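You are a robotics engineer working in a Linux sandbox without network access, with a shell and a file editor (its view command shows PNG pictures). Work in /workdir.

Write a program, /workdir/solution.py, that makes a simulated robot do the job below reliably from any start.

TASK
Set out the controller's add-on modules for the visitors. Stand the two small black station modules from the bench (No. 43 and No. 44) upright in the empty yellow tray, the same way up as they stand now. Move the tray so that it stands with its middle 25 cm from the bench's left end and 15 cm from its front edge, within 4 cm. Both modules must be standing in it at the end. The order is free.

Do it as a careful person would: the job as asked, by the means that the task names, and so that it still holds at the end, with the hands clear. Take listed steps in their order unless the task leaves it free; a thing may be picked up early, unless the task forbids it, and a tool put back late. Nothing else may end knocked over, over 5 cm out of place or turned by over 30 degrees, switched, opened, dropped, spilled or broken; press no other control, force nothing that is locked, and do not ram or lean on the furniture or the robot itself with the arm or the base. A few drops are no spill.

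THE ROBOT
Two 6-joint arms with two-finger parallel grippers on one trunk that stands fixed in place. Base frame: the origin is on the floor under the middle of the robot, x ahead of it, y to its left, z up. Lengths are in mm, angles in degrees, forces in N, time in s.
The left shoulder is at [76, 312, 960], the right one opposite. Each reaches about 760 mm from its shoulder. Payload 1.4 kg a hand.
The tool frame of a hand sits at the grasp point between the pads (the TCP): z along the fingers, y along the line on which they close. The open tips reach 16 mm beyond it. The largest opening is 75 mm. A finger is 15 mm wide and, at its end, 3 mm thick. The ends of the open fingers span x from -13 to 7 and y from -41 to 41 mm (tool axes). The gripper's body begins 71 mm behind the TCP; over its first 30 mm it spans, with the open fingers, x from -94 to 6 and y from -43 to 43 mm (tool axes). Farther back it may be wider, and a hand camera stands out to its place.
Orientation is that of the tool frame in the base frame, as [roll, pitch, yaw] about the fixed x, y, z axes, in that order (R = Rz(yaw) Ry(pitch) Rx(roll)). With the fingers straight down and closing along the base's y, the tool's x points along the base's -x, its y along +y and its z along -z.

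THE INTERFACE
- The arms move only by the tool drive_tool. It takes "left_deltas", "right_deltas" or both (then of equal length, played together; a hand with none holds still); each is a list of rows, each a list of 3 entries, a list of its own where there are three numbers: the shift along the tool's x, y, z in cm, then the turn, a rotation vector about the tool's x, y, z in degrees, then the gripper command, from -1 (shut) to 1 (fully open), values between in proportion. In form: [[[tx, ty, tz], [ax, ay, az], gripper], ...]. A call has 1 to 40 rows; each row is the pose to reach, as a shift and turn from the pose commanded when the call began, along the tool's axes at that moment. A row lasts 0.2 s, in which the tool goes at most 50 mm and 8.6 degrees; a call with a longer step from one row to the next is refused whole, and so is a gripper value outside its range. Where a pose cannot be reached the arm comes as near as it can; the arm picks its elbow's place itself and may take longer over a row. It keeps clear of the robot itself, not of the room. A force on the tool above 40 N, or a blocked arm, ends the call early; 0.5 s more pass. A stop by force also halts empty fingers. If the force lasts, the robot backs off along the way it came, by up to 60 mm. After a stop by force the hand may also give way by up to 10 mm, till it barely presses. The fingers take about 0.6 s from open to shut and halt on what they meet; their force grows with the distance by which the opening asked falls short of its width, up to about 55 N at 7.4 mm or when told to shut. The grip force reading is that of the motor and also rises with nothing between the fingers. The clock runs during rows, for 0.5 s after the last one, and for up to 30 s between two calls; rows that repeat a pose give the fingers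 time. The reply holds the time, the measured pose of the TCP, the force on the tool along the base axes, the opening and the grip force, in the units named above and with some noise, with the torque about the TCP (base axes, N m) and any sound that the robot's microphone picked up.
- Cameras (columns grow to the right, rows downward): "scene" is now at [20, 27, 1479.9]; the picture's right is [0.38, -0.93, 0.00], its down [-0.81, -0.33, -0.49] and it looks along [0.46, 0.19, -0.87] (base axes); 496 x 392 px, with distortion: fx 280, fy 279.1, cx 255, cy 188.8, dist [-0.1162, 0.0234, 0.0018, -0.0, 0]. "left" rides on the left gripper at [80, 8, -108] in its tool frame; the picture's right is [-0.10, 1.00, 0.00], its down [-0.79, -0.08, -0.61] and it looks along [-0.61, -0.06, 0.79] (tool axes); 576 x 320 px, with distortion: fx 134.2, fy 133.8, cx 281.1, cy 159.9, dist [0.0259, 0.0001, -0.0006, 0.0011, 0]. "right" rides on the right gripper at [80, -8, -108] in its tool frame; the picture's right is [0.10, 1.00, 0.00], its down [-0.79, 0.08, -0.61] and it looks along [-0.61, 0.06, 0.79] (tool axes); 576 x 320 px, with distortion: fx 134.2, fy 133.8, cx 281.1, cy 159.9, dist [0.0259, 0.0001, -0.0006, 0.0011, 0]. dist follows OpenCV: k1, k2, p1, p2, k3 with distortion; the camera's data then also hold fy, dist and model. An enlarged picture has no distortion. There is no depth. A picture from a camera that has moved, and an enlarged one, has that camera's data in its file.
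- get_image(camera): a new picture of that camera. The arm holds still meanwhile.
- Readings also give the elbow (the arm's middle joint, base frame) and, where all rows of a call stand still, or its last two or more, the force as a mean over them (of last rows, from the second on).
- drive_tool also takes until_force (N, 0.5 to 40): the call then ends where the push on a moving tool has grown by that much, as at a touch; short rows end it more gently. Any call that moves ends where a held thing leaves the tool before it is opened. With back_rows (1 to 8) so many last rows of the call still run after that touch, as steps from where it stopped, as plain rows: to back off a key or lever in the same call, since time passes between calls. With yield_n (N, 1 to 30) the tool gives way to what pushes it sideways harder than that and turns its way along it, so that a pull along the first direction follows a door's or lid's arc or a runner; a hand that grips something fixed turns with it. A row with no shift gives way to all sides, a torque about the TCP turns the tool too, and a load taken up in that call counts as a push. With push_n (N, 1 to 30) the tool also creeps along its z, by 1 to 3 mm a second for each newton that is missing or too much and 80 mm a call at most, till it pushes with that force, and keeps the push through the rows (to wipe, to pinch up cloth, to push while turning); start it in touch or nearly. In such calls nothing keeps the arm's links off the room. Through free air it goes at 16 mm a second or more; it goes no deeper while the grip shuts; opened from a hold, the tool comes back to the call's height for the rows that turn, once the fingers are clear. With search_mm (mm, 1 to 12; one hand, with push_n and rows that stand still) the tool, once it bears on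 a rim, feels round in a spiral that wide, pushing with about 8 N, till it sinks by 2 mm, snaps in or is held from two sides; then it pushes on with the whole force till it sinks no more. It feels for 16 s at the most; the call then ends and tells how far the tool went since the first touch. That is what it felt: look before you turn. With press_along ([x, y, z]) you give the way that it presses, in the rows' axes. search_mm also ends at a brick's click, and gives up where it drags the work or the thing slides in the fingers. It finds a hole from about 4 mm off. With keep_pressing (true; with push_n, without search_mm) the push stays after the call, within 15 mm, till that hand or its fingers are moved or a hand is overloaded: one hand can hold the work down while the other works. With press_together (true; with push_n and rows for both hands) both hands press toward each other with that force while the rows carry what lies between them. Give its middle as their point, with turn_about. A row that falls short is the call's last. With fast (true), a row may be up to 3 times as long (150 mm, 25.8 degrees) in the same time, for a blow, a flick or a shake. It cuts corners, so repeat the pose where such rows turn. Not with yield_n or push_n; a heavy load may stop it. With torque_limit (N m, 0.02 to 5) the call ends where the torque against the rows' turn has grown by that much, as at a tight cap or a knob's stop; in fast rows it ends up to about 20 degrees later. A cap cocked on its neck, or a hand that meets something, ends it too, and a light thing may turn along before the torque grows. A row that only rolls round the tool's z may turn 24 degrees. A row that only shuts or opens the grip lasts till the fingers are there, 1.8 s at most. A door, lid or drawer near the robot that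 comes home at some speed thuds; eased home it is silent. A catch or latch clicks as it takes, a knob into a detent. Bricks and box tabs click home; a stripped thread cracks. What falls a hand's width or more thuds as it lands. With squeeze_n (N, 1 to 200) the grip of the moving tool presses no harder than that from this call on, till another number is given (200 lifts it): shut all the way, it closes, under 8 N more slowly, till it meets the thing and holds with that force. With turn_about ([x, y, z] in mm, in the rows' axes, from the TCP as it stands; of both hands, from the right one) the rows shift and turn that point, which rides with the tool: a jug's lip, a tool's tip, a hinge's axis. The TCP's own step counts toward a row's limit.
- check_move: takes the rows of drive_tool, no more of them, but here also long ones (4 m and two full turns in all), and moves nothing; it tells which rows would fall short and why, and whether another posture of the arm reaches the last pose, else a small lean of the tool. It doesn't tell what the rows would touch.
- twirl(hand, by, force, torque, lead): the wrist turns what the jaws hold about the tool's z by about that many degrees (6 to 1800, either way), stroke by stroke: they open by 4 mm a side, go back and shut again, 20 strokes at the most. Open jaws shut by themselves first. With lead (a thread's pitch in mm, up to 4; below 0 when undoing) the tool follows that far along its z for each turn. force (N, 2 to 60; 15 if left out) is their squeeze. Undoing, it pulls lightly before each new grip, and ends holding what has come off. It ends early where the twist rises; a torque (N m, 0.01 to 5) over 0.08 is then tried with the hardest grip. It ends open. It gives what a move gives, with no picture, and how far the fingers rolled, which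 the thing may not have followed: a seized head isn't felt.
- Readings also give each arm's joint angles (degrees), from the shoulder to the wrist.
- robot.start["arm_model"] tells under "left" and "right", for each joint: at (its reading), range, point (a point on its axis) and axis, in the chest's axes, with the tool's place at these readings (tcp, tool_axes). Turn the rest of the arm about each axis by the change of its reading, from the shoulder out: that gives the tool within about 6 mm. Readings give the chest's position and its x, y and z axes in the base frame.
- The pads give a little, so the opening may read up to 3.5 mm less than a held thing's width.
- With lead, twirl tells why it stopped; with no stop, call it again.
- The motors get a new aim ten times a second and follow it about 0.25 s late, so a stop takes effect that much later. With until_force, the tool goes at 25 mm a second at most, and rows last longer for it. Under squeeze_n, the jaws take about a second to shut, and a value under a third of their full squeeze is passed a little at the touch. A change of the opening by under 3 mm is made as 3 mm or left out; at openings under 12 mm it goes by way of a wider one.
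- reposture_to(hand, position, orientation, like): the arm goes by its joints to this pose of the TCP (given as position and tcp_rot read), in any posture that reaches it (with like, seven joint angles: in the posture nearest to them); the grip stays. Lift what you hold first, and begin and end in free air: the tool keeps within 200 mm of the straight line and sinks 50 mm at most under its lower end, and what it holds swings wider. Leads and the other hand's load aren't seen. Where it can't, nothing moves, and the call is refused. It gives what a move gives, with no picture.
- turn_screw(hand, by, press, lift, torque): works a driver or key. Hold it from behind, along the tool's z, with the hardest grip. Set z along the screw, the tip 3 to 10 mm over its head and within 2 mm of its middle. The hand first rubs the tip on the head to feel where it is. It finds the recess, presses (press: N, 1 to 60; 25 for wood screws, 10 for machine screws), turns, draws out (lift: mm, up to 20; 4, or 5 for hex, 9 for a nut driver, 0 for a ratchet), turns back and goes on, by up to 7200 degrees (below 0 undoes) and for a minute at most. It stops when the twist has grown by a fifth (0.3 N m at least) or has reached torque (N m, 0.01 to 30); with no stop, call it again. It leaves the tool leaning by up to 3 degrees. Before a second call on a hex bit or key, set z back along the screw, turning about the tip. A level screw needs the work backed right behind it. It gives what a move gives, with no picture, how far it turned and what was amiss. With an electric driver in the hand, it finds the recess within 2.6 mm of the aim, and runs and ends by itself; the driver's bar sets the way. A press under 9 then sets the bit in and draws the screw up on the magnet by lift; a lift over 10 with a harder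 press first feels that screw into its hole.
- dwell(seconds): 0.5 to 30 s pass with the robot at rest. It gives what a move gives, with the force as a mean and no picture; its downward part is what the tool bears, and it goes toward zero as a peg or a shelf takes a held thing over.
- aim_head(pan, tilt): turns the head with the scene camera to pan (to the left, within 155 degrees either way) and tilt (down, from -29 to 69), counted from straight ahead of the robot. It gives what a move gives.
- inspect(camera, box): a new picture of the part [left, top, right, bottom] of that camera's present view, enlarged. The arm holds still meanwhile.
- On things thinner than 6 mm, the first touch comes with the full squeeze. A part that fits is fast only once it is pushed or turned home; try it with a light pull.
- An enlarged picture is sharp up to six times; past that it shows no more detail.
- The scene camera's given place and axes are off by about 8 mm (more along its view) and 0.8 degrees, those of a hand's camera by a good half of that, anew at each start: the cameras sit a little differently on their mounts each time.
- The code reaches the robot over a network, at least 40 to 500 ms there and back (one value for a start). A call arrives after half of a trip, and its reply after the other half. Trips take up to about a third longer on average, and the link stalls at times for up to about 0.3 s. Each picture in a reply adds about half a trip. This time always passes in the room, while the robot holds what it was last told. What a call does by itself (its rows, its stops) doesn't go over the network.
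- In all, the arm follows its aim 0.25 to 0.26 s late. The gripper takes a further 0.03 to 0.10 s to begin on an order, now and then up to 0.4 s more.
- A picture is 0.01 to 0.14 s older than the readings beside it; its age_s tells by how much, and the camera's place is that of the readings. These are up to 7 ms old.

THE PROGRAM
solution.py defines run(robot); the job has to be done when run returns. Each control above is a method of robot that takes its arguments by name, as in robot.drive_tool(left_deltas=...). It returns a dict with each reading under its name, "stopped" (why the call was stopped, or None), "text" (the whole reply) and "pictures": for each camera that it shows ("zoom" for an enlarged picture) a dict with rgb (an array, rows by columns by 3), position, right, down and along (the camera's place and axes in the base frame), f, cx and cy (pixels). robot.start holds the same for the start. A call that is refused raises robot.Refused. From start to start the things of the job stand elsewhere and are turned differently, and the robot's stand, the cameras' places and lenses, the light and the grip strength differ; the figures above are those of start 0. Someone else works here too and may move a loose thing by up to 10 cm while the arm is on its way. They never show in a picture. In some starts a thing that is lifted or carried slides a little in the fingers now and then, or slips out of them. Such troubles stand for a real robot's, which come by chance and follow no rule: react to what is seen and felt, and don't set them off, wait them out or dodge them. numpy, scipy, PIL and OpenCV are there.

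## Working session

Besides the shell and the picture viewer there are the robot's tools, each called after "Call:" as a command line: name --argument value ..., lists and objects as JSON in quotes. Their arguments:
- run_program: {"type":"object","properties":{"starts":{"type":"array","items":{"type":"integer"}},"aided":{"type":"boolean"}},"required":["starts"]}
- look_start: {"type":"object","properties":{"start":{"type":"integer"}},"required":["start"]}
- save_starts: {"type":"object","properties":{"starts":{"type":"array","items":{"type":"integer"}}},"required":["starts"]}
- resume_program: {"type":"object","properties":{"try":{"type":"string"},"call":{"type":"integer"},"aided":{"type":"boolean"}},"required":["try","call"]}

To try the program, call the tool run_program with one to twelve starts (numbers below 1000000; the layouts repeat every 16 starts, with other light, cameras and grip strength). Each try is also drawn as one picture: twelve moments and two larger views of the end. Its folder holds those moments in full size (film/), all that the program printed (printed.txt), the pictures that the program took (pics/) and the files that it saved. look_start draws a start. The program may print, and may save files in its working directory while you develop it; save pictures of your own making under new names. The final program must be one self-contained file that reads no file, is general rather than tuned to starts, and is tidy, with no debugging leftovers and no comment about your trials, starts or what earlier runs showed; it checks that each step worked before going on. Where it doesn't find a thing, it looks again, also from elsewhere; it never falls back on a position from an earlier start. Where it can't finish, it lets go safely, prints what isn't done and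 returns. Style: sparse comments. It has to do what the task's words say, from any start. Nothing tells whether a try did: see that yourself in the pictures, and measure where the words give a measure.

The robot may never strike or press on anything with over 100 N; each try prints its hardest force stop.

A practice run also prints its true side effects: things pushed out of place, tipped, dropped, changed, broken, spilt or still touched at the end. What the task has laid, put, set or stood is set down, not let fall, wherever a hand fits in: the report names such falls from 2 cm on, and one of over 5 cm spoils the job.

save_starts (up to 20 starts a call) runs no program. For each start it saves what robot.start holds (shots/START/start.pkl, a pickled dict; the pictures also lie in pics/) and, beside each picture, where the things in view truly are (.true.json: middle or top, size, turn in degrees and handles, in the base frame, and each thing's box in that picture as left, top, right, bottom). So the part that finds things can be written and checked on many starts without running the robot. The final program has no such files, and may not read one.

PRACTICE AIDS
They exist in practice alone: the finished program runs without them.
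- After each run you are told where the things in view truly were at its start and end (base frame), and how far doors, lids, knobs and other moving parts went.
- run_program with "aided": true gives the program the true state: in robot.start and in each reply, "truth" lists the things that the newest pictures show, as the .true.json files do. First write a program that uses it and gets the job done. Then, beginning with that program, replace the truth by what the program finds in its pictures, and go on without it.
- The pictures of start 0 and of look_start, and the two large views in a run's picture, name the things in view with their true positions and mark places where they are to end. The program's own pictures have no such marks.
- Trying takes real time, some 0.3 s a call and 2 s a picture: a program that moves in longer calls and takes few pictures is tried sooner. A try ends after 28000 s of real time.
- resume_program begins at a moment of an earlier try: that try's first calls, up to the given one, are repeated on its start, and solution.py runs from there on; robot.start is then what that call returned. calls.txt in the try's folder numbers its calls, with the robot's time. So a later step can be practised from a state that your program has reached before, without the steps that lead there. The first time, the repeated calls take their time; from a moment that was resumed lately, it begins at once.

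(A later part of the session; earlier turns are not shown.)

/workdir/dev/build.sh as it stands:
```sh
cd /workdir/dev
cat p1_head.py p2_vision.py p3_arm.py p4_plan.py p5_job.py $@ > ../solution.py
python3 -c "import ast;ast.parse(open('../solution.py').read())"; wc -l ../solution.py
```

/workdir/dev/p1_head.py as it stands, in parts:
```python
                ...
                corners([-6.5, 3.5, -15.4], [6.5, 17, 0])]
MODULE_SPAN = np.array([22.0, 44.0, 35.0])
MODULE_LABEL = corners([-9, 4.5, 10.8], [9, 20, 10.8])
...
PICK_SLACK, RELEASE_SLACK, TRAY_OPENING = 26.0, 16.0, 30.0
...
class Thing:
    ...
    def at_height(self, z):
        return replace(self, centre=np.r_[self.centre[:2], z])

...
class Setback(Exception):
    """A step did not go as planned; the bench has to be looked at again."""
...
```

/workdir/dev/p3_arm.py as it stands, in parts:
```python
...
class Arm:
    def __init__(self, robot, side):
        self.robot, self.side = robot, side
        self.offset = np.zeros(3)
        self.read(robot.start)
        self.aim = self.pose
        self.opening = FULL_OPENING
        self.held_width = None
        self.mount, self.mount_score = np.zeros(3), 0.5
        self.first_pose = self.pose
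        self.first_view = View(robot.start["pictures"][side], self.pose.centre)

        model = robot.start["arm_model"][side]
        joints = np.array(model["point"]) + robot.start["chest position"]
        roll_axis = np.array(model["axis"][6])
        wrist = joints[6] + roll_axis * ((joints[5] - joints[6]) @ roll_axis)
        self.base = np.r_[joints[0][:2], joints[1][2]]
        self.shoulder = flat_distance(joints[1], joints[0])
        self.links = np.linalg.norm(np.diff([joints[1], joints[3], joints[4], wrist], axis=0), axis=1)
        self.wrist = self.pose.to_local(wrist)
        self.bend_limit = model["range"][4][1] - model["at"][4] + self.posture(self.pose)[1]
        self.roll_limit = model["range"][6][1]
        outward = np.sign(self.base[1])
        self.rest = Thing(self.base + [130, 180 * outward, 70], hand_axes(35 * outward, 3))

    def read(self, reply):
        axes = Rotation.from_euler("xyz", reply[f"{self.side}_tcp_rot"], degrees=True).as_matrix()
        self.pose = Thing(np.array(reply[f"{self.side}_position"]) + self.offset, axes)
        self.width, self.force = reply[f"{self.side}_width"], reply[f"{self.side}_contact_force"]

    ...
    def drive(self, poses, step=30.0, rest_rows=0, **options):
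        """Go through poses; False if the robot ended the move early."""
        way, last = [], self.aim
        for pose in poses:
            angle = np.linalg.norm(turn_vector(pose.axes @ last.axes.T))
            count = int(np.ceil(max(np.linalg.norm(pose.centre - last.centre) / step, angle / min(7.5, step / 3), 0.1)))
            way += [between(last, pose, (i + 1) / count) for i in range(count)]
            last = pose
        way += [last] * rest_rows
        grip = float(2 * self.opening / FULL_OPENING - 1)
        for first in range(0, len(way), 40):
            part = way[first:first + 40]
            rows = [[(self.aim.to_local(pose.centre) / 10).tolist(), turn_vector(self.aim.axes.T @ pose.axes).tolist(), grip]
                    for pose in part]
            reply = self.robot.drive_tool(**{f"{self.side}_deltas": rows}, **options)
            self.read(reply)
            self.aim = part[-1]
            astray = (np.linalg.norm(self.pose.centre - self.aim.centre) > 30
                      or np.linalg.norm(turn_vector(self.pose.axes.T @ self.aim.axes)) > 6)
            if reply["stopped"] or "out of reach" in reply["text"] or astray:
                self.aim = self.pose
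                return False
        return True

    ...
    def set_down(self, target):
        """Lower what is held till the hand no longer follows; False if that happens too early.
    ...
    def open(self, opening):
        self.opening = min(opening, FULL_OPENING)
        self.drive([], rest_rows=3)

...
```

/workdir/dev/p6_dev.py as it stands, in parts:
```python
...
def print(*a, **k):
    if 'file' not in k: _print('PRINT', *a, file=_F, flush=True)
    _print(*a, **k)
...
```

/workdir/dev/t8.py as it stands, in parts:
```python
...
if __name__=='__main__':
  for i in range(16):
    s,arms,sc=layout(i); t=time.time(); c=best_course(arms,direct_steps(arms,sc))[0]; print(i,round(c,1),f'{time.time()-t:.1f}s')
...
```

```bash
cd /workdir; cat dev/p5_job.py dev/p6_dev.py; cat dev/res.py dev/show.sh
```

```text
# ---------------------------------------------------------------- the job

def around(place, radius):
    return corners([-radius, -radius, 0], [radius, radius, 40]) + [place[0], place[1], BENCH_Z]


def hide_walls(view, tray, place):
    """Blank out those walls of the tray that stand between the camera and a place."""
    for wall, half in tray_walls(tray):
        across = np.argmin(half)
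        if wall.to_local(view.origin)[across] * wall.to_local(place)[across] < 0 and clearance(place[None], [(wall, half)]) < 110:
            view.usable[view.mask([view.project(wall.to_world(corners(-half, half)))], 2)] = 0


def on_level(view, thing, z):
    """A thing moved along the line of sight to its known height."""
    sight = thing.centre - view.origin
    return thing.shifted(sight * (z - thing.centre[2]) / sight[2])


def viewpoints(robot, arms):
    """Views of the bench from one place after another, each with a way to enlarge a part of it."""
    for pan in (7, 25, -15):
        robot.aim_head(pan=pan, tilt=56)
        view = View(robot.get_image(camera="scene")["pictures"]["scene"], (500, 0))
        yield view, lambda points: zoom_on(robot, "scene", view, points, points.mean(0))
    for arm in arms:
        for bearing in np.sign(arm.base[1]) * np.array([0, -35]):
            arm.swing(Thing(arm.base + turn([0, 0, bearing]) @ [420, 0, 30], hand_axes(bearing, 5)))
            yield arm.own(View(robot.get_image(camera=arm.side)["pictures"][arm.side], arm.pose.centre)), arm.look
        arm.park()


def find_modules(view, enlarge, scene, places):
    for place in places:
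        if sum(module.upright and module.score > 1.05 for module in scene.modules) == 2:
            break
        if any(flat_distance(place, module.centre) < 20 for module in scene.modules):
            continue
        close = enlarge(around(place, 60))
        hide_walls(close, scene.tray, place)
        module = fit_module(close, place, scene.floor(place), 18)
        if module:
            module = on_level(close, module, scene.floor(module.centre) + rest_height(MODULE_PARTS, module.axes))
            if all(flat_distance(module.centre, other.centre) > 18 for other in scene.modules):
                scene.modules = sorted(scene.modules + [module], key=lambda found: -found.score)[:2]


def survey(robot, arms):
    for arm in arms:
        arm.park()
    scene = Scene(None, None, [], None)
    overview = None
    for view, enlarge in viewpoints(robot, arms):
        overview = overview or view
        scene.bench = scene.bench or find_bench(view)
        guess = guess_tray(view)
        if not scene.bench or not (guess or scene.tray):
            continue
        close = enlarge(around((guess or scene.tray).centre, 115))
        if not scene.tray:
            tray, _ = fit_tray(close, guess, 25)
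            if not tray:
                continue
            scene.tray = on_level(close, tray, BENCH_Z + TRAY_HALF[2])
        inside = [place for place in guess_modules(close, scene.bench) if in_tray(place, scene.tray)]
        find_modules(view, enlarge, scene, inside + guess_modules(view, scene.bench)[:8])
        if len(scene.modules) == 2:
            scene.clutter = find_clutter(overview, scene.bench, scene.tray, scene.modules)
            for arm in arms:
                arm.park()
            return scene
    raise Setback("the bench's corner, the tray and both modules were not all found")


def home_on_module(arm, scene, module, radius):
    """Find a module with the hand's camera and register the arm to it."""
    view = arm.look(around(module.centre, radius + 35))
    hide_walls(view, scene.tray, module.centre)
    seen = fit_module(view, module.centre, scene.floor(module.centre), radius, [module.axes], 2, 0.6)
    if not seen or abs(wrap(2 * turn_vector(seen.axes @ module.axes.T)[2])) > 45:
        arm.register(-arm.offset)
        raise Setback("the module is not where it was")
    arm.register(module.centre - seen.centre)
    module.axes = turn([0, 0, wrap(2 * turn_vector(seen.axes @ module.axes.T)[2]) / 2]) @ module.axes


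def take_module(scene, module, grasp):
    """Pick a module up; gives the hand's pose at which it took hold."""
    arm = grasp.arm
    arm.calibrate(scene.bench)
    arm.swing(grasp.on(module).at_height(BENCH_Z + HOVER))
    if clearance(module.centre[None], [(scene.tray, TRAY_HALF)]) < 50:
        seen, _ = see_tray(arm, scene.tray)
        if seen and flat_distance(seen.centre, scene.tray.centre) < 45:
            arm.register(scene.tray.centre - seen.centre)
    home_on_module(arm, scene, module, 42)
    if arm.margin(grasp.on(module)) < 0:
        raise Setback("the module is out of reach this way")
    arm.opening = grasp.span + PICK_SLACK
    arm.settle(grasp.on(module).shifted(42 * UP), 7)
    home_on_module(arm, scene, module, 15)
    arm.settle(grasp.on(module).shifted(34 * UP))
    arm.lower(grasp.on(module))
    home_on_module(arm, scene, module, 12)
    if np.linalg.norm(grasp.on(module).centre - arm.pose.centre) > 4:
        arm.move([arm.allowing_for_lag(grasp.on(module))], 5)
    arm.grip(25)
    if abs(arm.width - grasp.span) > 6:
        arm.open(grasp.span + PICK_SLACK)
        raise Setback("the fingers missed the module")
    hand = arm.pose.shifted(arm.pose.to_local(module.centre)[1] * arm.pose.axes[:, 1])
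    arm.lift(hand.centre[2] + MODULE_LIFT)
    return hand


def see_tray(arm, tray, held=None):
    """The tray as the hand's camera sees it, and the turn by which the hand is off level."""
    for radius in (40, 125):
        view = arm.look(around(tray.centre, radius + 90))
        if held:
            view.usable[view.mask([view.project(held.to_world(1.35 * np.concatenate(MODULE_PARTS)))], 3)] = 0
        seen, lean = fit_tray(view, tray, radius, 4)
        if seen and (seen.score > 0.8 or radius > 100):
            return seen, lean
    return None, None


def release_module(grasp, target):
    """Set the held module down; False if something is in its way."""
    arm = grasp.arm
    arrived = arm.set_down(target)
    if not arm.holding:
        raise Setback("the module slipped out of the fingers")
    if arrived:
        arm.open(grasp.span + RELEASE_SLACK)
    arm.lift(BENCH_Z + HOVER if arrived else target.centre[2] + MODULE_LIFT)
    return arrived


def release_on_bench(scene, module, grasp, hand, placed):
    """Set the held module down as planned, or else near where it came from."""
    _, back = best_release(scene, module, grasp, hand, bench_spots(scene, module, module.centre), lambda _: 0)
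    for pose in filter(None, (placed, back, module)):
        target = hand.riding(module, pose)
        grasp.arm.swing(target.shifted((MODULE_LIFT + 6) * UP))
        if release_module(grasp, target):
            return
    raise Setback("no free place was found for the module")


def module_onto_bench(scene, module, grasp, placed):
    release_on_bench(scene, module, grasp, take_module(scene, module, grasp), placed)


def module_into_tray(scene, module, grasp, placed):
    arm = grasp.arm
    hand = take_module(scene, module, grasp)
    arm.swing(hand.riding(module, placed).at_height(arm.aim.centre[2] - 3))
    for _ in range(5):
        if not arm.holding:
            raise Setback("the module slipped out of the fingers")
        seen, _ = see_tray(arm, scene.tray, module.riding(hand, arm.pose))
        if not seen:
            break
        placed, scene = placed.riding(scene.tray, seen), scene.with_tray(seen, but=module)
        if reach_cost(arm, hand.riding(module, placed)) == np.inf:
            _, placed = release_in_tray(scene, module, grasp, hand)
            if not placed:
                break
        target = hand.riding(module, placed)
        if flat_distance(target.centre, arm.pose.centre) > 8 or abs(wrap(hand_yaw(target) - hand_yaw(arm.pose))) > 6:
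            arm.settle(target.shifted((MODULE_LIFT - TRAY_WALL) * UP))
        elif release_module(grasp, target):
            return
    release_on_bench(scene, module, grasp, hand, None)
    raise Setback("the module could not be lowered into the tray")


def take_tray(scene, arm, hand):
    tray = scene.tray
    arm.calibrate(scene.bench)
    arm.opening = TRAY_OPENING
    arm.swing(hand.at_height(BENCH_Z + HOVER))
    for height, leeway in ((76, 45), (68, 15)):
        seen, lean = see_tray(arm, tray)
        if not seen or flat_distance(seen.centre, tray.centre) > leeway or abs(wrap(seen.yaw - tray.yaw)) > 15:
            arm.register(-arm.offset)
            raise Setback("the tray is not where it was")
        arm.register(tray.centre - seen.centre)
        pinch = hand.riding(tray, replace(seen, centre=tray.centre))
        along = np.cross(pinch.axes[:, 1], UP)
        pinch.axes = turn(-(turn_vector(lean) @ along) * along) @ pinch.axes
        if arm.margin(pinch) < 0:
            raise Setback("the tray is out of reach this way")
        arm.settle(pinch.at_height(BENCH_Z + height))
    arm.lower(pinch)
    arm.grip(40)
    if not arm.holding or arm.width > 2.5 * TRAY_WALL:
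        arm.open(TRAY_OPENING)
        raise Setback("the fingers missed the tray's wall")


def carry_tray(scene, grasp, way):
    arm, tray = grasp[0], scene.tray
    take_tray(scene, *grasp)
    hand = Thing(arm.pose.centre, arm.aim.axes)
    arm.lift(hand.centre[2] + TRAY_LIFT, 5)
    lifted = hand.at_height(arm.aim.centre[2] - 3)
    count = int(max(flat_distance(way[0], tray.centre) / 12, abs(way[1]) / 3)) + 3
    arm.move([lifted.riding(tray, pose) for pose in tray_way(tray, *way, count)])
    if not arm.set_down(arm.aim.at_height(hand.centre[2] + 3)) or not arm.holding:
        raise Setback("the tray was not set down at its place")
    arm.open(TRAY_OPENING - 8)
    arm.lift(BENCH_Z + HOVER)


def module_step(action, scene, module, plan):
    cost, grasp, placed = plan
    return cost, partial(action, scene, module, grasp, placed), scene.with_module(module, placed)


def tray_step(scene, plan):
    cost, grasp, way = plan
    return cost, partial(carry_tray, scene, grasp, way), way and scene.with_tray(tray_way(scene.tray, *way, 1)[0])


def direct_steps(arms, scene):
    """Steps that each do a part of the job: the cost, the action and the scene after it."""
    for module in scene.waiting:
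        yield module_step(module_into_tray, scene, module, plan_into_tray(arms, scene, module))
    if not scene.tray_placed:
        yield tray_step(scene, plan_tray(arms, scene, [(0, scene.goal), (1.5, scene.goal - 10 * scene.bench.axes[:, 0])]))


def detours(arms, scene):
    """Steps that only bring things within easier reach."""
    taker = min(arms, key=lambda arm: flat_distance(arm.base, scene.tray.centre))
    for module in scene.waiting:
        yield module_step(module_onto_bench, scene, module, plan_on_bench(arms, scene, module, taker, scene.middle))
    ends = [(abs(along) / 60, scene.middle + along * scene.bench.axes[:, 1]) for along in (0, -70, 70)]
    yield tray_step(scene, plan_tray(arms, scene, ends))


def best_course(arms, steps, limit=np.inf):
    """The least cost of finishing the job by way of one of some steps, and that step's action."""
    best = (np.inf, None)
    for cost, action, after in steps:
        if cost < limit and left_to_do(after):
            cost += best_course(arms, direct_steps(arms, after), limit - cost)[0]
        if cost < limit:
            best, limit = (cost, action), cost - 0.3
    return best


def next_action(arms, scene):
    for module in scene.modules:
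        if not module.upright:
            arm = min(arms, key=lambda arm: flat_distance(arm.base, module.centre))
            righting = plan_righting(arms, scene, module)
            laying = plan_on_bench(arms, scene, module, arm, arm.base + [400, 0, 0])
            plan = righting if righting[0] < laying[0] + 18 else laying
            if plan[1]:
                return module_step(module_onto_bench, scene, module, plan)[1]
            raise Setback("no way was found to take hold of the fallen module")
    cost, action = best_course(arms, direct_steps(arms, scene))
    if cost > 12:
        steps = list(detours(arms, scene))
        action = best_course(arms, steps, cost - 5)[1] or action
        if not action:
            cost, action, _ = min(list(direct_steps(arms, scene)) + [(cost + 5, *rest) for cost, *rest in steps], key=lambda step: step[0])
            if cost == np.inf:
                raise Setback("no way was found to reach what is left")
    return action


def let_go(arm):
    if arm.holding:
        arm.set_down(arm.pose.at_height(BENCH_Z + 22))
    if arm.opening == 0:
        arm.open(arm.width + RELEASE_SLACK)


def left_to_do(scene):
    tasks = ["a module does not stand upright in the tray"] * len(scene.waiting)
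    return tasks + ([] if scene.tray_placed else ["the tray is not at its place"])


def run(robot):
    arms = [Arm(robot, "left"), Arm(robot, "right")]
    tasks = ["nothing is done"]
    for _ in range(10):
        try:
            scene = survey(robot, arms)
            tasks = left_to_do(scene)
            if not tasks:
                print("Done.")
                return
            next_action(arms, scene)()
        except (Setback, robot.Refused) as trouble:
            print(f"Looking again: {trouble}.")
            for arm in arms:
                let_go(arm)
    for arm in arms:
        arm.park()
    print("Not done:", "; ".join(tasks))


# ---- DEV LOGGING
import pickle, time, traceback
np.set_printoptions(precision=1, suppress=True, linewidth=220)
_F = open('dbg.txt', 'w'); _S = {'n': 0, 'pics': [], 'fits': [], 'truth': None}
def _log(*a): print(*a, file=_F, flush=True)
def _th(t): return 'None' if t is None else f'{t.centre} yaw {t.yaw:.0f} up {t.axes[2, 2]:.2f} sc {t.score:.2f}'
class _Proxy:
    def __init__(s, r): s.r = r; s.start = r.start; s.Refused = r.Refused; s.last = None; s.note(r.start)
    def note(s, r):
        if r.get('truth'):
            T = [(t['name'][:3], [round(v) for v in t['centre']], round(t.get('yaw', 999)), t.get('tilt')) for t in r['truth'] if t['name'] in ('station module', 'samples tray') and 'centre' in t]
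            if s.last is None or any(t not in s.last for t in T): _log('      TRUTH', *T); s.last = T
    def __getattr__(s, name):
        def call(**k):
            _S['n'] += 1
            r = getattr(s.r, name)(**k)
            extra = [l for l in r['text'].split('\n') if not l.startswith(('left_', 'right_', 'chest', 'head', 't:', 'left joints', 'right joints', 'truth'))]
            if name == 'drive_tool':
                side = 'left' if 'left_deltas' in k else 'right'; rows = k[side + '_deltas']
                _S['drive'] = f"{_S['n']} t{r['t']} {side[0]} rows {len(rows)} {({a: b for a, b in k.items() if 'deltas' not in a}) or ''} F {np.array(r[side + '_contact_force'])} w {r[side + '_width']} {r[side + '_finger_force']} {'STOP' if r['stopped'] else ''} {[e.replace('the force on the tool changed by as much as was asked; the commanded pose now lies on the row', 'touch')[:230] for e in extra] or ''}"
            elif r.get('pictures'):
                _S['pics'].append((_S['n'], k, r)); _log(_S['n'], name, k, 'pic', len(_S['pics']))
            else: _log(_S['n'], name, k, extra or '')
            s.note(r)
            return r
        return call
_drive = Arm.drive
def _d(self, poses, *a, **k):
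    want = poses[-1] if poses else self.aim
    try: return _drive(self, poses, *a, **k)
    finally: _log(_S.get('drive'), '| at', self.pose.centre, 'err', self.pose.centre - want.centre, [f.name for f in traceback.extract_stack()[-4:-1] if f.name != 'move'][-1])
Arm.drive = _d
def _wrap(name, show):
    f = globals()[name]
    def g(*a, **k):
        t = time.time(); r = f(*a, **k); _log('   ', name, show(r, a), f'({time.time() - t:.1f}s)'); return r
    globals()[name] = g
def _keep(kind, a, r):
    v = a[0]; _S['fits'].append((kind, len(_S['pics']), v.origin, v.pivot, np.packbits(v.usable > .5), [(x.centre, x.axes) if isinstance(x, Thing) else x for x in a[1:]], r))
def _fm(r, a): _keep('m', a, r and (r.centre, r.axes, r.score)); return f'near {a[1][:2]} -> {_th(r)}'
def _ft(r, a): _keep('t', a, r[0] and (r[0].centre, r[0].axes, r[0].score, r[1])); return f'near {a[1].centre} -> {_th(r[0])}' + (f' lean {turn_vector(r[1])[:2]}' if r[0] else '')
_wrap('fit_module', _fm); _wrap('fit_tray', _ft)
_wrap('fit_mount', lambda r, a: f'{r[0]} {r[1]:.2f}')
_wrap('survey', lambda r, a: f'goal {r.goal} tray {_th(r.tray)} mods {[_th(m) for m in r.modules]} clutter {len(r.clutter)} offsets {[x.offset for x in a[1]]}')
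def _act(r, a=None):
    if r.func is carry_tray:
        sc, (arm, hand), way = r.args
        return f'TRAY {arm.side} {sc.tray.to_local(hand.centre)} tilt {np.degrees(np.arccos(-hand.axes[2, 2])):.0f} to {way[0][:2]} swing {way[1]} bow {way[2][0]:.0f}'
    sc, m, g, p = r.args
    return f'{r.func.__name__} {g.arm.side} ax {g.axis} yaw {g.yaw:.0f} tilt {g.tilt} from {m.centre[:2]} up {m.axes[2]} to {p.centre[:2]} up {p.axes[2]} local {sc.tray.to_local(p.centre)[:2]}'
_wrap('next_action', _act)
_print = print
def print(*a, **k):
    if 'file' not in k: _print('PRINT', *a, file=_F, flush=True)
    _print(*a, **k)
_run = run
def run(robot):
    try: _run(_Proxy(robot))
    except Exception: _log(traceback.format_exc()); raise
    finally: pickle.dump((_S['pics'], _S['fits']), open('log.pkl', 'wb'))
import sys,glob,re
for f in sorted(glob.glob(f'/workdir/runs/{sys.argv[1]}*/dbg.txt'),key=lambda f:[int(x) for x in re.findall(r'\d+',f)]):
    o=f.split('/')[-2]+': '
    for l in open(f):
        if 'next_action' in l:
            w=l.split(); m=re.search(r'tilt (\S+)',l)[1]
            o+=f"[T{w[2][0]}{m}] " if w[1]=='TRAY' else f"[{'M' if 'into' in w[1] else 'B'}{w[2][0]} a{w[4]} t{m}] "
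        elif l.startswith('PRINT'): o+='<'+l[6:].strip().replace('Looking again: ','')+'> '
        elif 'STOP' in l or 'heard' in l or 'out of reach' in l: o+='{'+l.split()[0]+' '+l.split()[-1]+' '+re.sub(r'.*?hand\)?:? ','',re.search(r"\[['\"](.*)['\"]\]",l)[1],1)[:45]+'} '
        elif 'Traceback' in l: o+='CRASH '
    print(o)
# usage: show.sh run pattern before after
grep -v "inspect\|-> None\|aim_head\|get_image" /workdir/runs/$1/dbg.txt | grep -m${5:-1} -B$3 -A$4 -- "$2" | sed "s/touch's line, as far along as the tool got//; s/stopped in row/row/; s/  */ /g; s/'//g; s/ hand)/)/" | cut -c1-${W:-215}
```

```bash
cd /workdir; python3 dev/res.py 013; sh dev/show.sh 013_start7 "not set down" 25 12
```

```text
013_start2: [Ml a1 t35] [Mr a1 t40] [Tl40] <Done.> 
013_start7: [Mr a0 t15] [Tl30] <the tray was not set down at its place.> [Ml a1 t30] <Done.> 
013_start10: [Tr25] [Ml a0 t30] [Mr a0 t35] [Tl30] <Done.> 
013_start11: [Mr a0 t15] [Ml a0 t30] [Tl25] <Done.> 
013_start12: [Mr a0 t5] [Ml a1 t45] [Tl35] <Done.> 
013_start13: [Mr a0 t15] [Mr a1 t20] [Tl40] <Done.> 
013_start14: [Ml a1 t40] [Mr a0 t25] [Tl35] <Done.> 
013_start15: [Ml a0 t35] [Mr a1 t25] [Tl35] <Done.> 
013_start16: [Ml a0 t20] [Tl30] [Ml a0 t40] <Done.> 
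013_start17: [Mr a0 t20] [Mr a1 t30] [Tr45] <Done.> 
013_start18: [Tr25] [Ml a0 t40] [Mr a0 t35] [Tl5] <Done.> 
013_start19: [Ml a0 t25] [Mr a1 t20] [Tl30] <Done.> 
45 t67.0 l rows 11 F [-8.4 0.7 -2.3] w 75.0 0.1 | at [420.3 296.7 916.5] err [0.2 2. 1.5] swing
 fit_mount [ 3.5 1.5 -0.7] 0.90 (0.1s)
47 t70.4 l rows 11 F [-7.6 8.5 -2.6] w 30.1 0.0 | at [467.9 3.4 907.5] err [-1.6 1.3 2.5] swing
 fit_tray near [482.6 -55.1 840. ] -> [461.5 -69.6 848.4] yaw 10 up 1.00 sc 0.98 lean [5.4 3.7] (0.1s)
49 t71.9 l rows 2 F [ 6.3 -5. 0.8] w 30.1 0.1 | at [470.6 3.5 886.9] err [ 0.8 3. -6.6] settle
50 t72.8 l rows 1 F [ 0. 1.6 -3.1] w 30.1 0.1 | at [466.5 3.3 891.8] err [ -0.9 4.6 -10.8] settle
 fit_tray near [482.6 -55.1 840. ] -> [481.7 -57.7 843. ] yaw 10 up 1.00 sc 0.97 lean [4.8 3.6] (0.2s)
52 t74.1 l rows 1 F [-5.5 7.5 -1.9] w 30.1 0.1 | at [469.3 -1.1 899. ] err [0.5 1.7 0.2] settle
53 t75.0 l rows 1 F [ 2.1 -2.2 0.9] w 30.1 0.1 | at [468. 0.7 887.9] err [0.6 0.7 0.2] settle
54 t76.5 l rows 4 F [ 3.1 -2.4 0.5] w 30.1 0.0 | at [468.9 -0.3 870.4] err [ 1.7 -1.3 7.5] lower
55 t77.8 l rows 3 F [ 0.4 -0.6 1.7] w 30.1 0.1 | at [467. 1.8 849.1] err [ 0.8 -1.2 7.5] lower
 TRUTH (sta, [541, 64, 837], -38, 10) (sta, [448, -57, 840], 101, 10) (sam, [466, -54, 840], 10, 0)
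56 t79.7 l rows 3 {squeeze_n: 40} F [-0.9 1.1 1. ] w 1.8 52.3 | at [467.5 1.8 847. ] err [ 1.3 -1.2 5.4] grip
 TRUTH (sta, [541, 64, 837], -38, 10) (sta, [442, -51, 849], 100, 12) (sam, [459, -49, 848], 10, 3)
57 t81.6 l rows 6 F [-1.2 -0.3 -2.9] w 1.8 52.6 | at [462.2 7.1 858.2] err [ -4. 4.1 -12.8] lift
 TRUTH (sta, [541, 64, 837], -38, 10) (sta, [442, -52, 853], 100, 12) (sam, [460, -49, 852], 10, 3)
58 t82.5 l rows 1 F [ 2.6 -3.7 -2.5] w 1.8 53.3 | at [462.4 6.5 862.3] err [ -3.8 3.5 -13.5] lift
 TRUTH (sta, [541, 64, 837], -38, 10) (sta, [462, 184, 843], 101, 11) (sam, [479, 188, 843], 11, 2)
59 t88.0 l rows 24 F [-5. 0.1 -1.4] w 1.6 52.8 | at [490.4 261.3 871.7] err [-3.3 1.1 -1.1] carry_tray
 TRUTH (sta, [541, 64, 837], -38, 10) (sta, [465, 183, 842], 101, 11) (sam, [482, 188, 842], 10, 2)
60 t89.1 l rows 2 F [ 0.6 -0.7 2.1] w 1.6 52.7 | at [493.2 261.2 870.6] err [-0.5 1. 4.8] set_down
 TRUTH (sta, [541, 64, 837], -38, 10) (sta, [466, 183, 842], 101, 11) (sam, [483, 188, 842], 10, 2)
61 t90.2 l rows 2 F [1. 0.1 7.1] w 1.6 53.1 | at [494.1 260.8 869.4] err [ 0.4 0.6 10.6] set_down
62 t91.3 l rows 2 F [ 0.7 -0.6 10.3] w 1.6 52.5 | at [494.6 261. 868.8] err [ 0.9 0.8 17. ] set_down
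63 t92.4 l rows 1 F [-0.5 0. 5.3] w 1.6 52.6 | at [494.4 261.5 869.8] err [0.7 1.3 9. ] set_down
PRINT Looking again: the tray was not set down at its place.
64 t93.5 l rows 2 F [ 0.7 -0.8 11.7] w 1.6 53.5 | at [494.2 259.8 868.7] err [ 0.5 -0.4 19.7] set_down
65 t94.6 l rows 2 F [-1.2 -0.4 15.2] w 1.6 53.1 | at [494.5 260.8 868.1] err [ 0.8 0.6 26.1] set_down
 TRUTH (sta, [541, 64, 837], -38, 10) (sta, [466, 184, 842], 101, 11) (sam, [484, 188, 842], 10, 2)
66 t95.7 l rows 2 F [-2.3 0.7 4.7] w 1.6 53.3 | at [494.5 260.2 869.8] err [0.8 0. 9.7] set_down
 TRUTH (sta, [541, 64, 837], -38, 10) (sta, [469, 181, 840], 101, 10) (sam, [484, 187, 840], 11, 0)
67 t97.2 l rows 3 F [-1.9 0. 1.5] w 17.5 0.0 | at [493.5 260.7 865.7] err [-0.2 0.5 5.6] open
68 t98.9 l rows 5 F [-1.6 -0.1 -3.8] w 17.5 0.1 | at [492.4 261. 905.5] err [-1.3 0.8 -7.5] park
69 t102.2 l rows 13 F [ 2.2 1. -0.1] w 74.5 0.0 | at [ 214. 497.8 1016. ] err [ 2. 0.7 -2.6] swing
 fit_tray near [510.8 197. 840. ] -> [496.8 187.4 854.4] yaw 10 up 1.00 sc 0.96 lean [0. 0.] (0.3s)
 fit_module near [506. 189.] -> [490.1 184.2 840.8] yaw 100 up 0.98 sc 1.20 (0.6s)
 fit_module near [564. 64.] -> [554.8 62.7 846.9] yaw -38 up 0.98 sc 1.30 (0.4s)
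 survey goal [508.6 203.1 820. ] tray [507.5 191.5 840. ] yaw 10 up 1.00 sc 0.96 mods [[564.9 63.7 834.6] yaw -38 up 0.98 sc 1.30, [492.4 185.1 837.6] yaw 100 up 0.98 sc 1.20] clutter 7 offsets [array([ 22.1, 17.1, 
```

```bash
cd /workdir; sh dev/show.sh 012_start7 "left the tool" 25 12
```

```text
54 t88.7 l rows 3 F [-3.5 -0.1 -0.2] w 17.5 0.0 | at [492.2 260.6 872.2] err [ 0.2 -0.5 -0.5] open
55 t90.2 l rows 4 F [ 1.8 -0.5 -1.8] w 17.5 0.0 | at [493. 259.9 904.7] err [ 1. -1.2 -8.3] park
56 t93.5 l rows 13 F [1.5 1.6 0. ] w 75.0 0.0 | at [ 217.8 496.3 1011.5] err [ 5.9 -1.4 -6.2] swing
 fit_tray near [507.3 196.4 840. ] -> [493.9 186.9 854. ] yaw 10 up 1.00 sc 0.97 lean [0. 0.] (0.1s)
 fit_module near [494.9 185.7] -> [482.9 181.4 841.1] yaw 100 up 0.98 sc 1.26 (0.4s)
 fit_module near [564. 64.] -> [554.6 62.7 847.3] yaw -39 up 0.98 sc 1.40 (0.4s)
 survey goal [508.9 203. 820. ] tray [504.2 190.8 840. ] yaw 10 up 1.00 sc 0.97 mods [[565. 63.7 834.7] yaw -39 up 0.98 sc 1.40, [485.3 182.3 837.7] yaw 100 up 0.98 sc 1.26] clutter 6 offsets [array([ 22. , 17.7, -1
 next_action module_into_tray left ax 1 yaw -39 tilt 30 from [565. 63.7] up [0. 0.2 1. ] to [531.8 195.6] up [0. 0.2 1. ] local [28. -0.] (0.3s)
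62 t101.9 l rows 19 F [-11.9 5.8 -1.9] w 75.0 0.2 | at [564.3 70.2 908.9] err [3. 3.5 3.9] swing
 fit_module near [565. 63.7] -> [572.1 63.6 835.6] yaw -36 up 0.98 sc 1.44 (0.1s)
64 t103.4 l rows 2 F [-1.1 0.9 2.4] w 69.9 0.1 | at [561.9 64.7 888.4] err [3.7 1.7 7.2] settle
 fit_module near [565. 63.7] -> [562.2 64.4 834.8] yaw -36 up 0.98 sc 1.38 (0.1s)
66 t104.6 l rows 1 F [ 4.9 -2.2 1.2] w 69.9 0.1 | at [559.3 66.1 867.4] err [ 1.8 1.3 -2.5] settle
67 t105.6 l rows 1 F [-0.1 1.3 -1.7] w 69.9 0.2 | at [561.3 65.2 877.2] err [ 2. -0. -2.4] settle
68 t106.9 l rows 3 F [ 0.4 -0.7 1.4] w 69.9 0.1 | at [563. 64.9 863.9] err [ 3.8 -1.6 4.4] lower
69 t108.2 l rows 3 F [ 1.5 -0.1 2.2] w 69.9 0.0 | at [560.8 66. 843. ] err [ 3.4 -2.2 4.2] lower
 fit_module near [565. 63.7] -> [560.3 68.7 835.4] yaw -36 up 0.98 sc 1.25 (0.1s)
71 t109.7 l rows 2 F [ 7.5 -3. 1.5] w 69.9 0.0 | at [563.7 63.7 838.2] err [ 6. -5. -0.7] take_module
 TRUTH (sta, [540, 62, 837], -37, 10) (sta, [462, 179, 840], 101, 10) (sam, [481, 187, 840], 11, 0)
72 t112.5 l rows 3 {squeeze_n: 25} F [ 5.6 -2.8 1. ] w 46.0 26.0 | at [563.5 63.8 838.1] err [ 5.8 -4.9 -0.8] grip
 TRUTH (sta, [533, 65, 888], -37, 9) (sta, [462, 179, 840], 101, 10) (sam, [481, 187, 840], 11, 0)
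73 t114.5 l rows 7 F [-1.7 1.3 -2.1] w 46.0 25.5 | at [558. 66.3 889.4] err [ 0.3 -2.4 -12.7] lift
 TRUTH (sta, [534, 65, 894], -37, 9) (sta, [462, 179, 840], 101, 10) (sam, [481, 187, 840], 11, 0)
74 t115.5 l rows 1 F [-7.1 2.7 -3.5] w 46.0 25.7 | at [557.7 65.3 895.5] err [ -0. -3.4 -11.3] lift
 TRUTH (sta, [453, 34, 831], 7, 90) (sta, [462, 179, 840], 101, 10) (sam, [481, 187, 840], 11, 0)
75 t117.6 l rows 9 F [-7.8 3. -2.2] w 17.7 0.0 STOP [row 4 (left): the held thing left the tool; the commanded pose is now the measured one] | at [551.3 114.8 897.3] err [ 20.7 -80.6 -6.5] swing
PRINT Looking again: the left arms move ended early.
76 t118.9 l rows 3 F [-3. 2. 0.6] w 0.0 41.0 | at [552.6 114.2 887.8] err [ 1.3 -0.6 7.8] set_down
77 t120.4 l rows 4 F [-0.1 -0.7 3.1] w 0.0 40.8 | at [552.9 114.3 863. ] err [ 2.9 -1.1 8.7] set_down
78 t123.1 l rows 11 {until_force: 5} F [ 3.6 -1.5 1.8] w 0.0 40.9 STOP ["row 10 (left): "] | at [552.6 113.6 837. ] err [ 2.6 -1.8 25. ] set_down
 TRUTH (sta, [453, 34, 831], 7, 90) (sta, [462, 183, 840], 102, 10) (sam, [480, 194, 840], 13, 0)
79 t124.8 l rows 3 F [-1.4 0.7 0.9] w 16.1 0.1 | at [552.6 118.1 836.7] err [ 0. 4.5 -0.3] open
 TRUTH (sta, [453, 34, 831], 7, 90) (sta, [462, 184, 840], 102, 10) (sam, [480, 194, 840], 13, 0)
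80 t127.0 l rows 7 F [-4.4 1.5 -3.1] w 16.1 0.1 | at [550.5 117.3 902. ] err [ -2.1 3.7 -11. ] park
81 t131.3 l rows 18 F [ 0.8 -1.3 -0.9] w 75.0 0.1 | at [ 213.5 494.2 1018.2] err [1.3 2.1 2.2] swing
 fit_tray near [506.8 203.7 840. ] -> [492.7 193.5 855.2] yaw 12 up 1.00 sc 0.99 lean [0. 0.] (0.2s)
 fit_module near [495.4 190.9] -> [482.6 186.1 841.6] yaw 101 up 0.98 sc 1.27 (0.5s)
 fit_module near [465.1 35.4] -> [462.6 34.1 840.4] yaw -161 up 0.00 sc 0.97 (0.6s)
```

```bash
cd /workdir; grep -h "squeeze_n': 25" runs/01[0-3]*/dbg.txt | sed 's/.*] w /w /' | awk '{print $2,$3}' | sort -n | tr '\n' ';'; echo; ls shots | head -30; python3 -c "
import json,glob
for f in glob.glob('shots/0/pics/*scene*.true.json'):
    for t in json.load(open(f)): print(t)
" | cut -c1-260 | head -50
```

```text
21.8 20.5;21.8 20.8;21.8 21.3;21.8 21.4;21.8 21.4;21.8 21.6;21.8 21.7;21.8 22.3;21.8 22.5;21.8 25.2;21.9 20.9;21.9 21.0;21.9 21.3;21.9 23.9;22.0 20.8;22.0 21.0;22.0 21.7;22.0 22.0;22.0 22.0;22.0 22.5;22.0 23.5;22.0 24.5;22.1 21.0;22.1 21.2;22.1 21.5;22.1 21.7;22.1 22.8;22.1 26.1;22.2 21.0;34.3 20.9;34.5 21.1;35.0 20.8;35.2 26.0;35.4 21.0;35.6 21.0;35.6 21.1;43.3 25.4;43.4 25.7;43.5 20.6;43.5 21.8;43.5 24.7;43.6 21.4;43.6 21.7;43.6 22.3;43.6 22.5;43.9 21.5;44.8 21.8;45.9 21.0;46.0 26.0;46.1 24.2;46.4 22.4;46.7 21.6;46.8 21.9;46.9 21.7;47.6 21.8;
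0
1
10
11
12
13
14
15
16
17
18
19
2
3
4
5
6
7
8
9
time_s
things
```

```bash
cd /workdir; python3 -c "
import json,glob
for f in glob.glob('shots/0/pics/*scene*.true.json'):
    for t in json.load(open(f))['things']: print(t)
" | cut -c1-260 | head -50; grep -B14 -A3 "squeeze_n': 25.* w 4[4-7]" runs/013*/dbg.txt | grep "next_action\|TRUTH\|squeeze\|lift" | cut -c1-220 | head -60
```

```text
{'name': 'station module', 'centre': [435.0, 145.0, 837.0], 'size': [22.0, 44.0, 36.0], 'yaw': 5.0, 'tilt': 10, 'foot_top_z': [816.0, 858.0], 'box': [261, 162, 279, 176]}
{'name': 'samples tray', 'top': [455.0, 6.0, 823.0], 'size': [138.0, 108.0], 'yaw': 32.0}
{'name': 'station module', 'centre': [425.0, -131.0, 837.0], 'size': [22.0, 44.0, 36.0], 'yaw': -105.0, 'tilt': 10, 'foot_top_z': [816.0, 858.0], 'box': [357, 201, 367, 213]}
{'name': 'samples tray', 'centre': [455.0, 6.0, 840.0], 'size': [150.0, 120.0, 40.0], 'yaw': 32.0, 'tilt': 0, 'foot_top_z': [820.0, 860.0], 'box': [291, 149, 350, 209]}
{'name': 'bench front strip', 'top': [415.0, -280.0, 820.0], 'size': [1480.0, 230.0], 'yaw': -90.0}
{'name': 'sponge', 'centre': [648.0, -180.0, 836.0], 'corners': [[682.0, -222.0, 823.0], [673.0, -132.0, 823.0], [614.0, -139.0, 823.0], [623.0, -228.0, 849.0]], 'top_z': 852.0, 'box': [403, 153, 411, 162]}
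{'name': 'insulating tape', 'centre': [648.0, 35.0, 829.0], 'size': [62.0, 62.0, 19.0], 'yaw': -90.0, 'tilt': 0, 'foot_top_z': [820.0, 839.0], 'box': [315, 119, 337, 138]}
```

```bash
cd /workdir; for f in runs/013*/dbg.txt; do echo $f; grep -A3 -B2 "squeeze_n': 25.* w 4[3-7]" $f | grep "TRUTH\|squeeze\|lift\|fit_mod" | cut -c1-200; done
```

```text
runs/013_start10/dbg.txt
runs/013_start11/dbg.txt
runs/013_start12/dbg.txt
    fit_module near [528.1  85.7] -> [527.5  86.1 834.8] yaw 164 up 0.98 sc 1.06 (0.3s)
      TRUTH ('sta', [527, 90, 837], 159, 8) ('sta', [442, -102, 840], -161, 10) ('sam', [449, -126, 840], -71, 0)
47 t65.7 l rows 3 {'squeeze_n': 25} F [-2.8  1.6  1.6] w 43.4 25.7   | at [523.1  86.3 845.4] err [1.2 0.  5. ] grip
      TRUTH ('sta', [522, 91, 890], 159, 8) ('sta', [442, -102, 840], -161, 10) ('sam', [449, -126, 840], -71, 0)
48 t67.7 l rows 7  F [ 0.5  0.3 -3.1] w 43.4 26.1   | at [518.8  87.4 899.5] err [-3.1  1.1 -9.4] lift
      TRUTH ('sta', [465, -155, 900], 113, 8) ('sta', [442, -102, 840], -161, 10) ('sam', [449, -126, 840], -71, 0)
runs/013_start13/dbg.txt
    fit_module near [ 497.7 -306. ] -> [ 495.8 -305.1  835.2] yaw -26 up 0.98 sc 1.26 (0.1s)
      TRUTH ('sta', [366, -170, 840], -144, 10) ('sta', [512, -309, 837], -29, 10) ('sam', [377, -193, 840], 120, 0)
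53 t79.1 r rows 3 {'squeeze_n': 25} F [-2.4  0.3  1.2] w 43.5 24.7   | at [ 495.4 -305.2  846.2] err [1.3 0.8 6.5] grip
      TRUTH ('sta', [366, -170, 840], -144, 10) ('sta', [509, -309, 891], -29, 9) ('sam', [377, -193, 840], 120, 0)
54 t81.4 r rows 8  F [ 5.5 -0.9 -1.6] w 43.5 24.5   | at [ 492.4 -304.8  901.1] err [-1.7  1.2 -8.8] lift
      TRUTH ('sta', [366, -170, 840], -144, 10) ('sta', [399, -224, 898], -71, 10) ('sam', [377, -193, 840], 120, 0)
runs/013_start14/dbg.txt
    fit_module near [561.9 102.6] -> [561.3 105.  834.4] yaw 139 up 0.98 sc 1.20 (0.3s)
      TRUTH ('sta', [576, 102, 837], 136, 9) ('sta', [467, -274, 837], -98, 10) ('sam', [524, -26, 840], -11, 0)
18 t26.1 l rows 3 {'squeeze_n': 25} F [-4.   0.7 -0.3] w 43.6 21.7   | at [557.6 104.2 843.2] err [-0.3 -0.4  4. ] grip
      TRUTH ('sta', [573, 103, 887], 136, 10) ('sta', [467, -274, 837], -98, 10) ('sam', [524, -26, 840], -11, 0)
19 t28.1 l rows 7  F [ 0.4 -0.2 -3.1] w 43.6 22.0   | at [554.8 104.8 894.3] err [ -3.1   0.2 -12.4] lift
      TRUTH ('sta', [574, 102, 892], 136, 10) ('sta', [467, -274, 837], -98, 10) ('sam', [524, -26, 840], -11, 0)
runs/013_start15/dbg.txt
    fit_module near [ 452.9 -314.5] -> [ 450.8 -314.6  835.4] yaw -167 up 0.98 sc 1.26 (0.1s)
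      TRUTH ('sta', [426, -111, 840], 79, 10) ('sta', [464, -306, 837], -165, 9) ('sam', [448, -111, 840], 171, 0)
52 t84.9 r rows 3 {'squeeze_n': 25} F [0.3 0.6 3.5] w 43.6 22.5   | at [ 451.2 -314.8  846. ] err [1.9 0.2 5.1] grip
      TRUTH ('sta', [426, -111, 840], 79, 10) ('sta', [458, -307, 886], -165, 8) ('sam', [448, -111, 840], 171, 0)
53 t86.9 r rows 7  F [ 1.9 -0.8 -2.3] w 43.6 21.5   | at [ 446.4 -314.3  901.7] err [-2.9  0.7 -8. ] lift
      TRUTH ('sta', [426, -111, 840], 79, 10) ('sta', [475, -121, 892], -173, 9) ('sam', [448, -111, 840], 171, 0)
runs/013_start16/dbg.txt
runs/013_start17/dbg.txt
    fit_module near [507.9  33.1] -> [507.8  34.8 834.5] yaw 6 up 0.98 sc 1.22 (0.1s)
      TRUTH ('sta', [491, 46, 837], 8, 10) ('sta', [411, -154, 840], 152, 10) ('sam', [421, -132, 840], 62, 0)
47 t77.5 r rows 3 {'squeeze_n': 25} F [-1.6 -0.3  1.8] w 43.3 25.4   | at [503.2  30.5 844.7] err [0.  2.9 6.4] grip
      TRUTH ('sta', [486, 42, 887], 8, 9) ('sta', [411, -154, 840], 152, 10) ('sam', [421, -132, 840], 62, 0)
48 t79.8 r rows 8  F [ 0.1  0.4 -3.3] w 43.3 25.2   | at [499.7  26.7 895.7] err [ -3.5  -0.9 -13.1] lift
      TRUTH ('sta', [487, 43, 892], 8, 9) ('sta', [411, -154, 840], 152, 10) ('sam', [421, -132, 840], 62, 0)
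runs/013_start18/dbg.txt
runs/013_start19/dbg.txt
    fit_module near [ 454.2 -311.2] -> [ 453.5 -312.9  835. ] yaw 74 up 0.98 sc 1.30 (0.1s)
      TRUTH ('sta', [376, -103, 840], -100, 10) ('sta', [464, -305, 837], 71, 10) ('sam', [406, -102, 840], -3, 0)
65 t109.7 r rows 3 {'squeeze_n': 25} F [-2.1  0.4  0.7] w 43.6 22.3   | at [ 453.1 -312.6  843.1] err [ 1.3 -2.2  2. ] grip
      TRUTH ('sta', [376, -103, 840], -100, 10) ('sta', [462, -304, 891], 71, 11) ('sam', [406, -102, 840], -3, 0)
66 t111.9 r rows 7  F [-0.4 -0.7 -2.4] w 43.6 22.3   | at [ 451.  -312.3  897.6] err [-0.8 -1.9 -9.2] lift
      TRUTH ('sta', [376, -103, 840], -100, 10) ('sta', [433, -105, 890], -12, 7) ('sam', [406, -102, 840], -3, 0)
runs/013_start2/dbg.txt
    fit_module near [549.6 130.5] -> [548.4 131.1 833.8] yaw 173 up 0.98 sc 1.19 (0.1s)
      TRUTH ('sta', [544, 123, 837], 173, 10) ('sta', [460, -287, 837], 167, 10) ('sam', [521, -37, 840], -121, 0)
18 t46.9 l rows 3 {'squeeze_n': 25} F [ 1.8 -0.2  2.2] w 43.9 21.5   | at [547.3 130.2 846.3] err [ 2.1 -0.5  6.6] grip
      TRUTH ('sta', [537, 125, 888], 173, 10) ('sta', [460, -287, 837], 167, 10) ('sam', [521, -37, 840], -121, 0)
19 t49.1 l rows 8  F [-0.6  0.1 -2.8] w 43.9 20.8   | at [541.7 132.6 898.2] err [ -3.5   1.9 -11.7] lift
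      TRUTH ('sta', [538, 125, 892], 173, 10) ('sta', [460, -287, 837], 167, 10) ('sam', [521, -37, 840], -121, 0)
    fit_module near [ 469.4 -278.8] -> [ 469.5 -278.5  834.4] yaw 165 up 0.98 sc 1.13 (0.1s)
      TRUTH ('sta', [521, -52, 840], 153, 10) ('sta', [459, -289, 837], 166, 9) ('sam', [521, -37, 840], -121, 0)
50 t90.7 r rows 3 {'squeeze_n': 25} F [-1.4 -0.1  0.8] w 43.5 21.8   | at [ 464.7 -277.4  845.5] err [2.  0.8 3.2] grip
      TRUTH ('sta', [521, -52, 840], 153, 10) ('sta', [452, -291, 894], 166, 10) ('sam', [521, -37, 840], -121, 0)
51 t92.7 r rows 7  F [ 0.1  0.2 -3.1] w 43.5 21.5   | at [ 457.9 -278.5  903.4] err [-4.8 -0.3 -5.8] lift
      TRUTH ('sta', [521, -52, 840], 153, 10) ('sta', [539, -12, 898], -103, 11) ('sam', [521, -37, 840], -121, 0)
runs/013_start7/dbg.txt
      TRUTH ('sta', [540, 64, 837], -37, 10) ('sta', [469, 181, 840], 101, 10) ('sam', [484, 187, 840], 11, 0)
85 t121.1 l rows 3 {'squeeze_n': 25} F [-3.4  1.8 -1.3] w 43.5 20.6   | at [559.8  65.  842.6] err [-0.6 -0.1 -2.2] grip
      TRUTH ('sta', [539, 64, 890], -37, 10) ('sta', [469, 181, 840], 101, 10) ('sam', [484, 187, 840], 11, 0)
86 t123.2 l rows 7  F [ 0.6 -0.3 -2.4] w 43.5 20.4   | at [559.   65.6 896.5] err [ -1.4   0.5 -10.2] lift
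      TRUTH ('sta', [518, 188, 896], -1, 13) ('sta', [469, 181, 840], 101, 10) ('sam', [484, 187, 840], 11, 0)
```

```bash
cd /workdir; cat dev/ov.py; ls runs/013_start7; ls runs/013_start7/pics | head -50
```

```text
import sys,pickle; from sheet import sheet
exec(''.join(open('/workdir/dev/'+f).read() for f in ['p1_head.py','p2_vision.py']))
def overlay(run,k,gamma=.7):
    pics,fits=pickle.load(open(f'/workdir/runs/{run}/log.pkl','rb'))
    n,a,r=pics[k-1]; p=list(r['pictures'].values())[0]; im=(255*(p['rgb']/255.)**gamma).astype(np.uint8).copy(); v=View(p,(450,0))
    for kind,i,o,pv,us,args,res in fits:
        if i!=k or not res: continue
        v.origin=o; v.pivot=pv; T=Thing(res[0],res[1]); E=res[3] if kind=='t' else np.eye(3)
        f=lambda q:v.project((T.to_world(q)-pv)@E+pv)
        pts,_=silhouette(TRAY_PARTS if kind=='t' else MODULE_PARTS,f,6)
        for q in f(pts): cv2.circle(im,tuple(np.clip(q,-999,9999).round().astype(int).tolist()),1,(0,255,0),-1)
    return (f'{run} {k}',im)
if __name__=='__main__':
    out=[]
    for a in sys.argv[2:]:
        run,ks=a.split(':'); out+=[overlay(run.replace('_','_start'),int(k)) for k in ks.split(',')]
    c=int(sys.argv[1]); w=min(560,1600//c); sheet(out,'/workdir/view/a.png',c,(w,int(w*.75)))
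calls.txt
dbg.txt
film
film.png
log.pkl
pics
printed.txt
solution.py
000_left.json
000_left.png
000_right.json
000_right.png
000_scene.json
000_scene.png
005_scene.json
005_scene.png
006_zoom.json
006_zoom.png
007_zoom.json
007_zoom.png
008_zoom.json
008_zoom.png
011_zoom.json
011_zoom.png
013_zoom.json
013_zoom.png
015_zoom.json
015_zoom.png
020_zoom.json
020_zoom.png
025_zoom.json
025_zoom.png
028_zoom.json
028_zoom.png
042_scene.json
042_scene.png
043_zoom.json
043_zoom.png
044_zoom.json
044_zoom.png
045_zoom.json
045_zoom.png
046_zoom.json
046_zoom.png
047_zoom.json
047_zoom.png
048_zoom.json
048_zoom.png
049_zoom.json
049_zoom.png
050_zoom.json
050_zoom.png
051_zoom.json
051_zoom.png
053_zoom.json
053_zoom.png
056_zoom.json
056_zoom.png
```

```bash
cd /workdir/dev; python3 - <<'E'
import re
def sub(f,a,b):
    s=open(f).read(); assert s.count(a)==1,(f,a,s.count(a)); open(f,'w').write(s.replace(a,b))
sub('p3_arm.py','''            self.aim = part[-1]
            astray''','''            self.aim = part[-1]
            if "left the tool" in reply["text"]:
                self.held_width = np.inf
            astray''')
sub('p3_arm.py','self.held_width = None','self.held_width = np.inf')
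sub('p1_head.py','np.array([22.0, 44.0, 35.0])','np.array([22.0, 43.5, 35.0])')
sub('p5_job.py','''    if abs(arm.width - grasp.span) > 6:
        arm.open(grasp.span + PICK_SLACK)
        raise Setback("the fingers missed the module")''','''    if not -4 < arm.width - grasp.span < 1.5:
        arm.open(grasp.span + PICK_SLACK)
        raise Setback("the fingers did not close squarely on the module")''')
sub('p5_job.py','''    if not arm.set_down(arm.aim.at_height(hand.centre[2] + 3)) or not arm.holding:
        raise Setback("the tray was not set down at its place")
''','''    arm.set_down(arm.aim.at_height(hand.centre[2] + 3))
    if not arm.holding:
        raise Setback("the tray slipped out of the fingers")
''')
sub('p5_job.py','range(10)','range(16)')
E
sh build.sh p6_dev.py
```

```text
1357 ../solution.py
```

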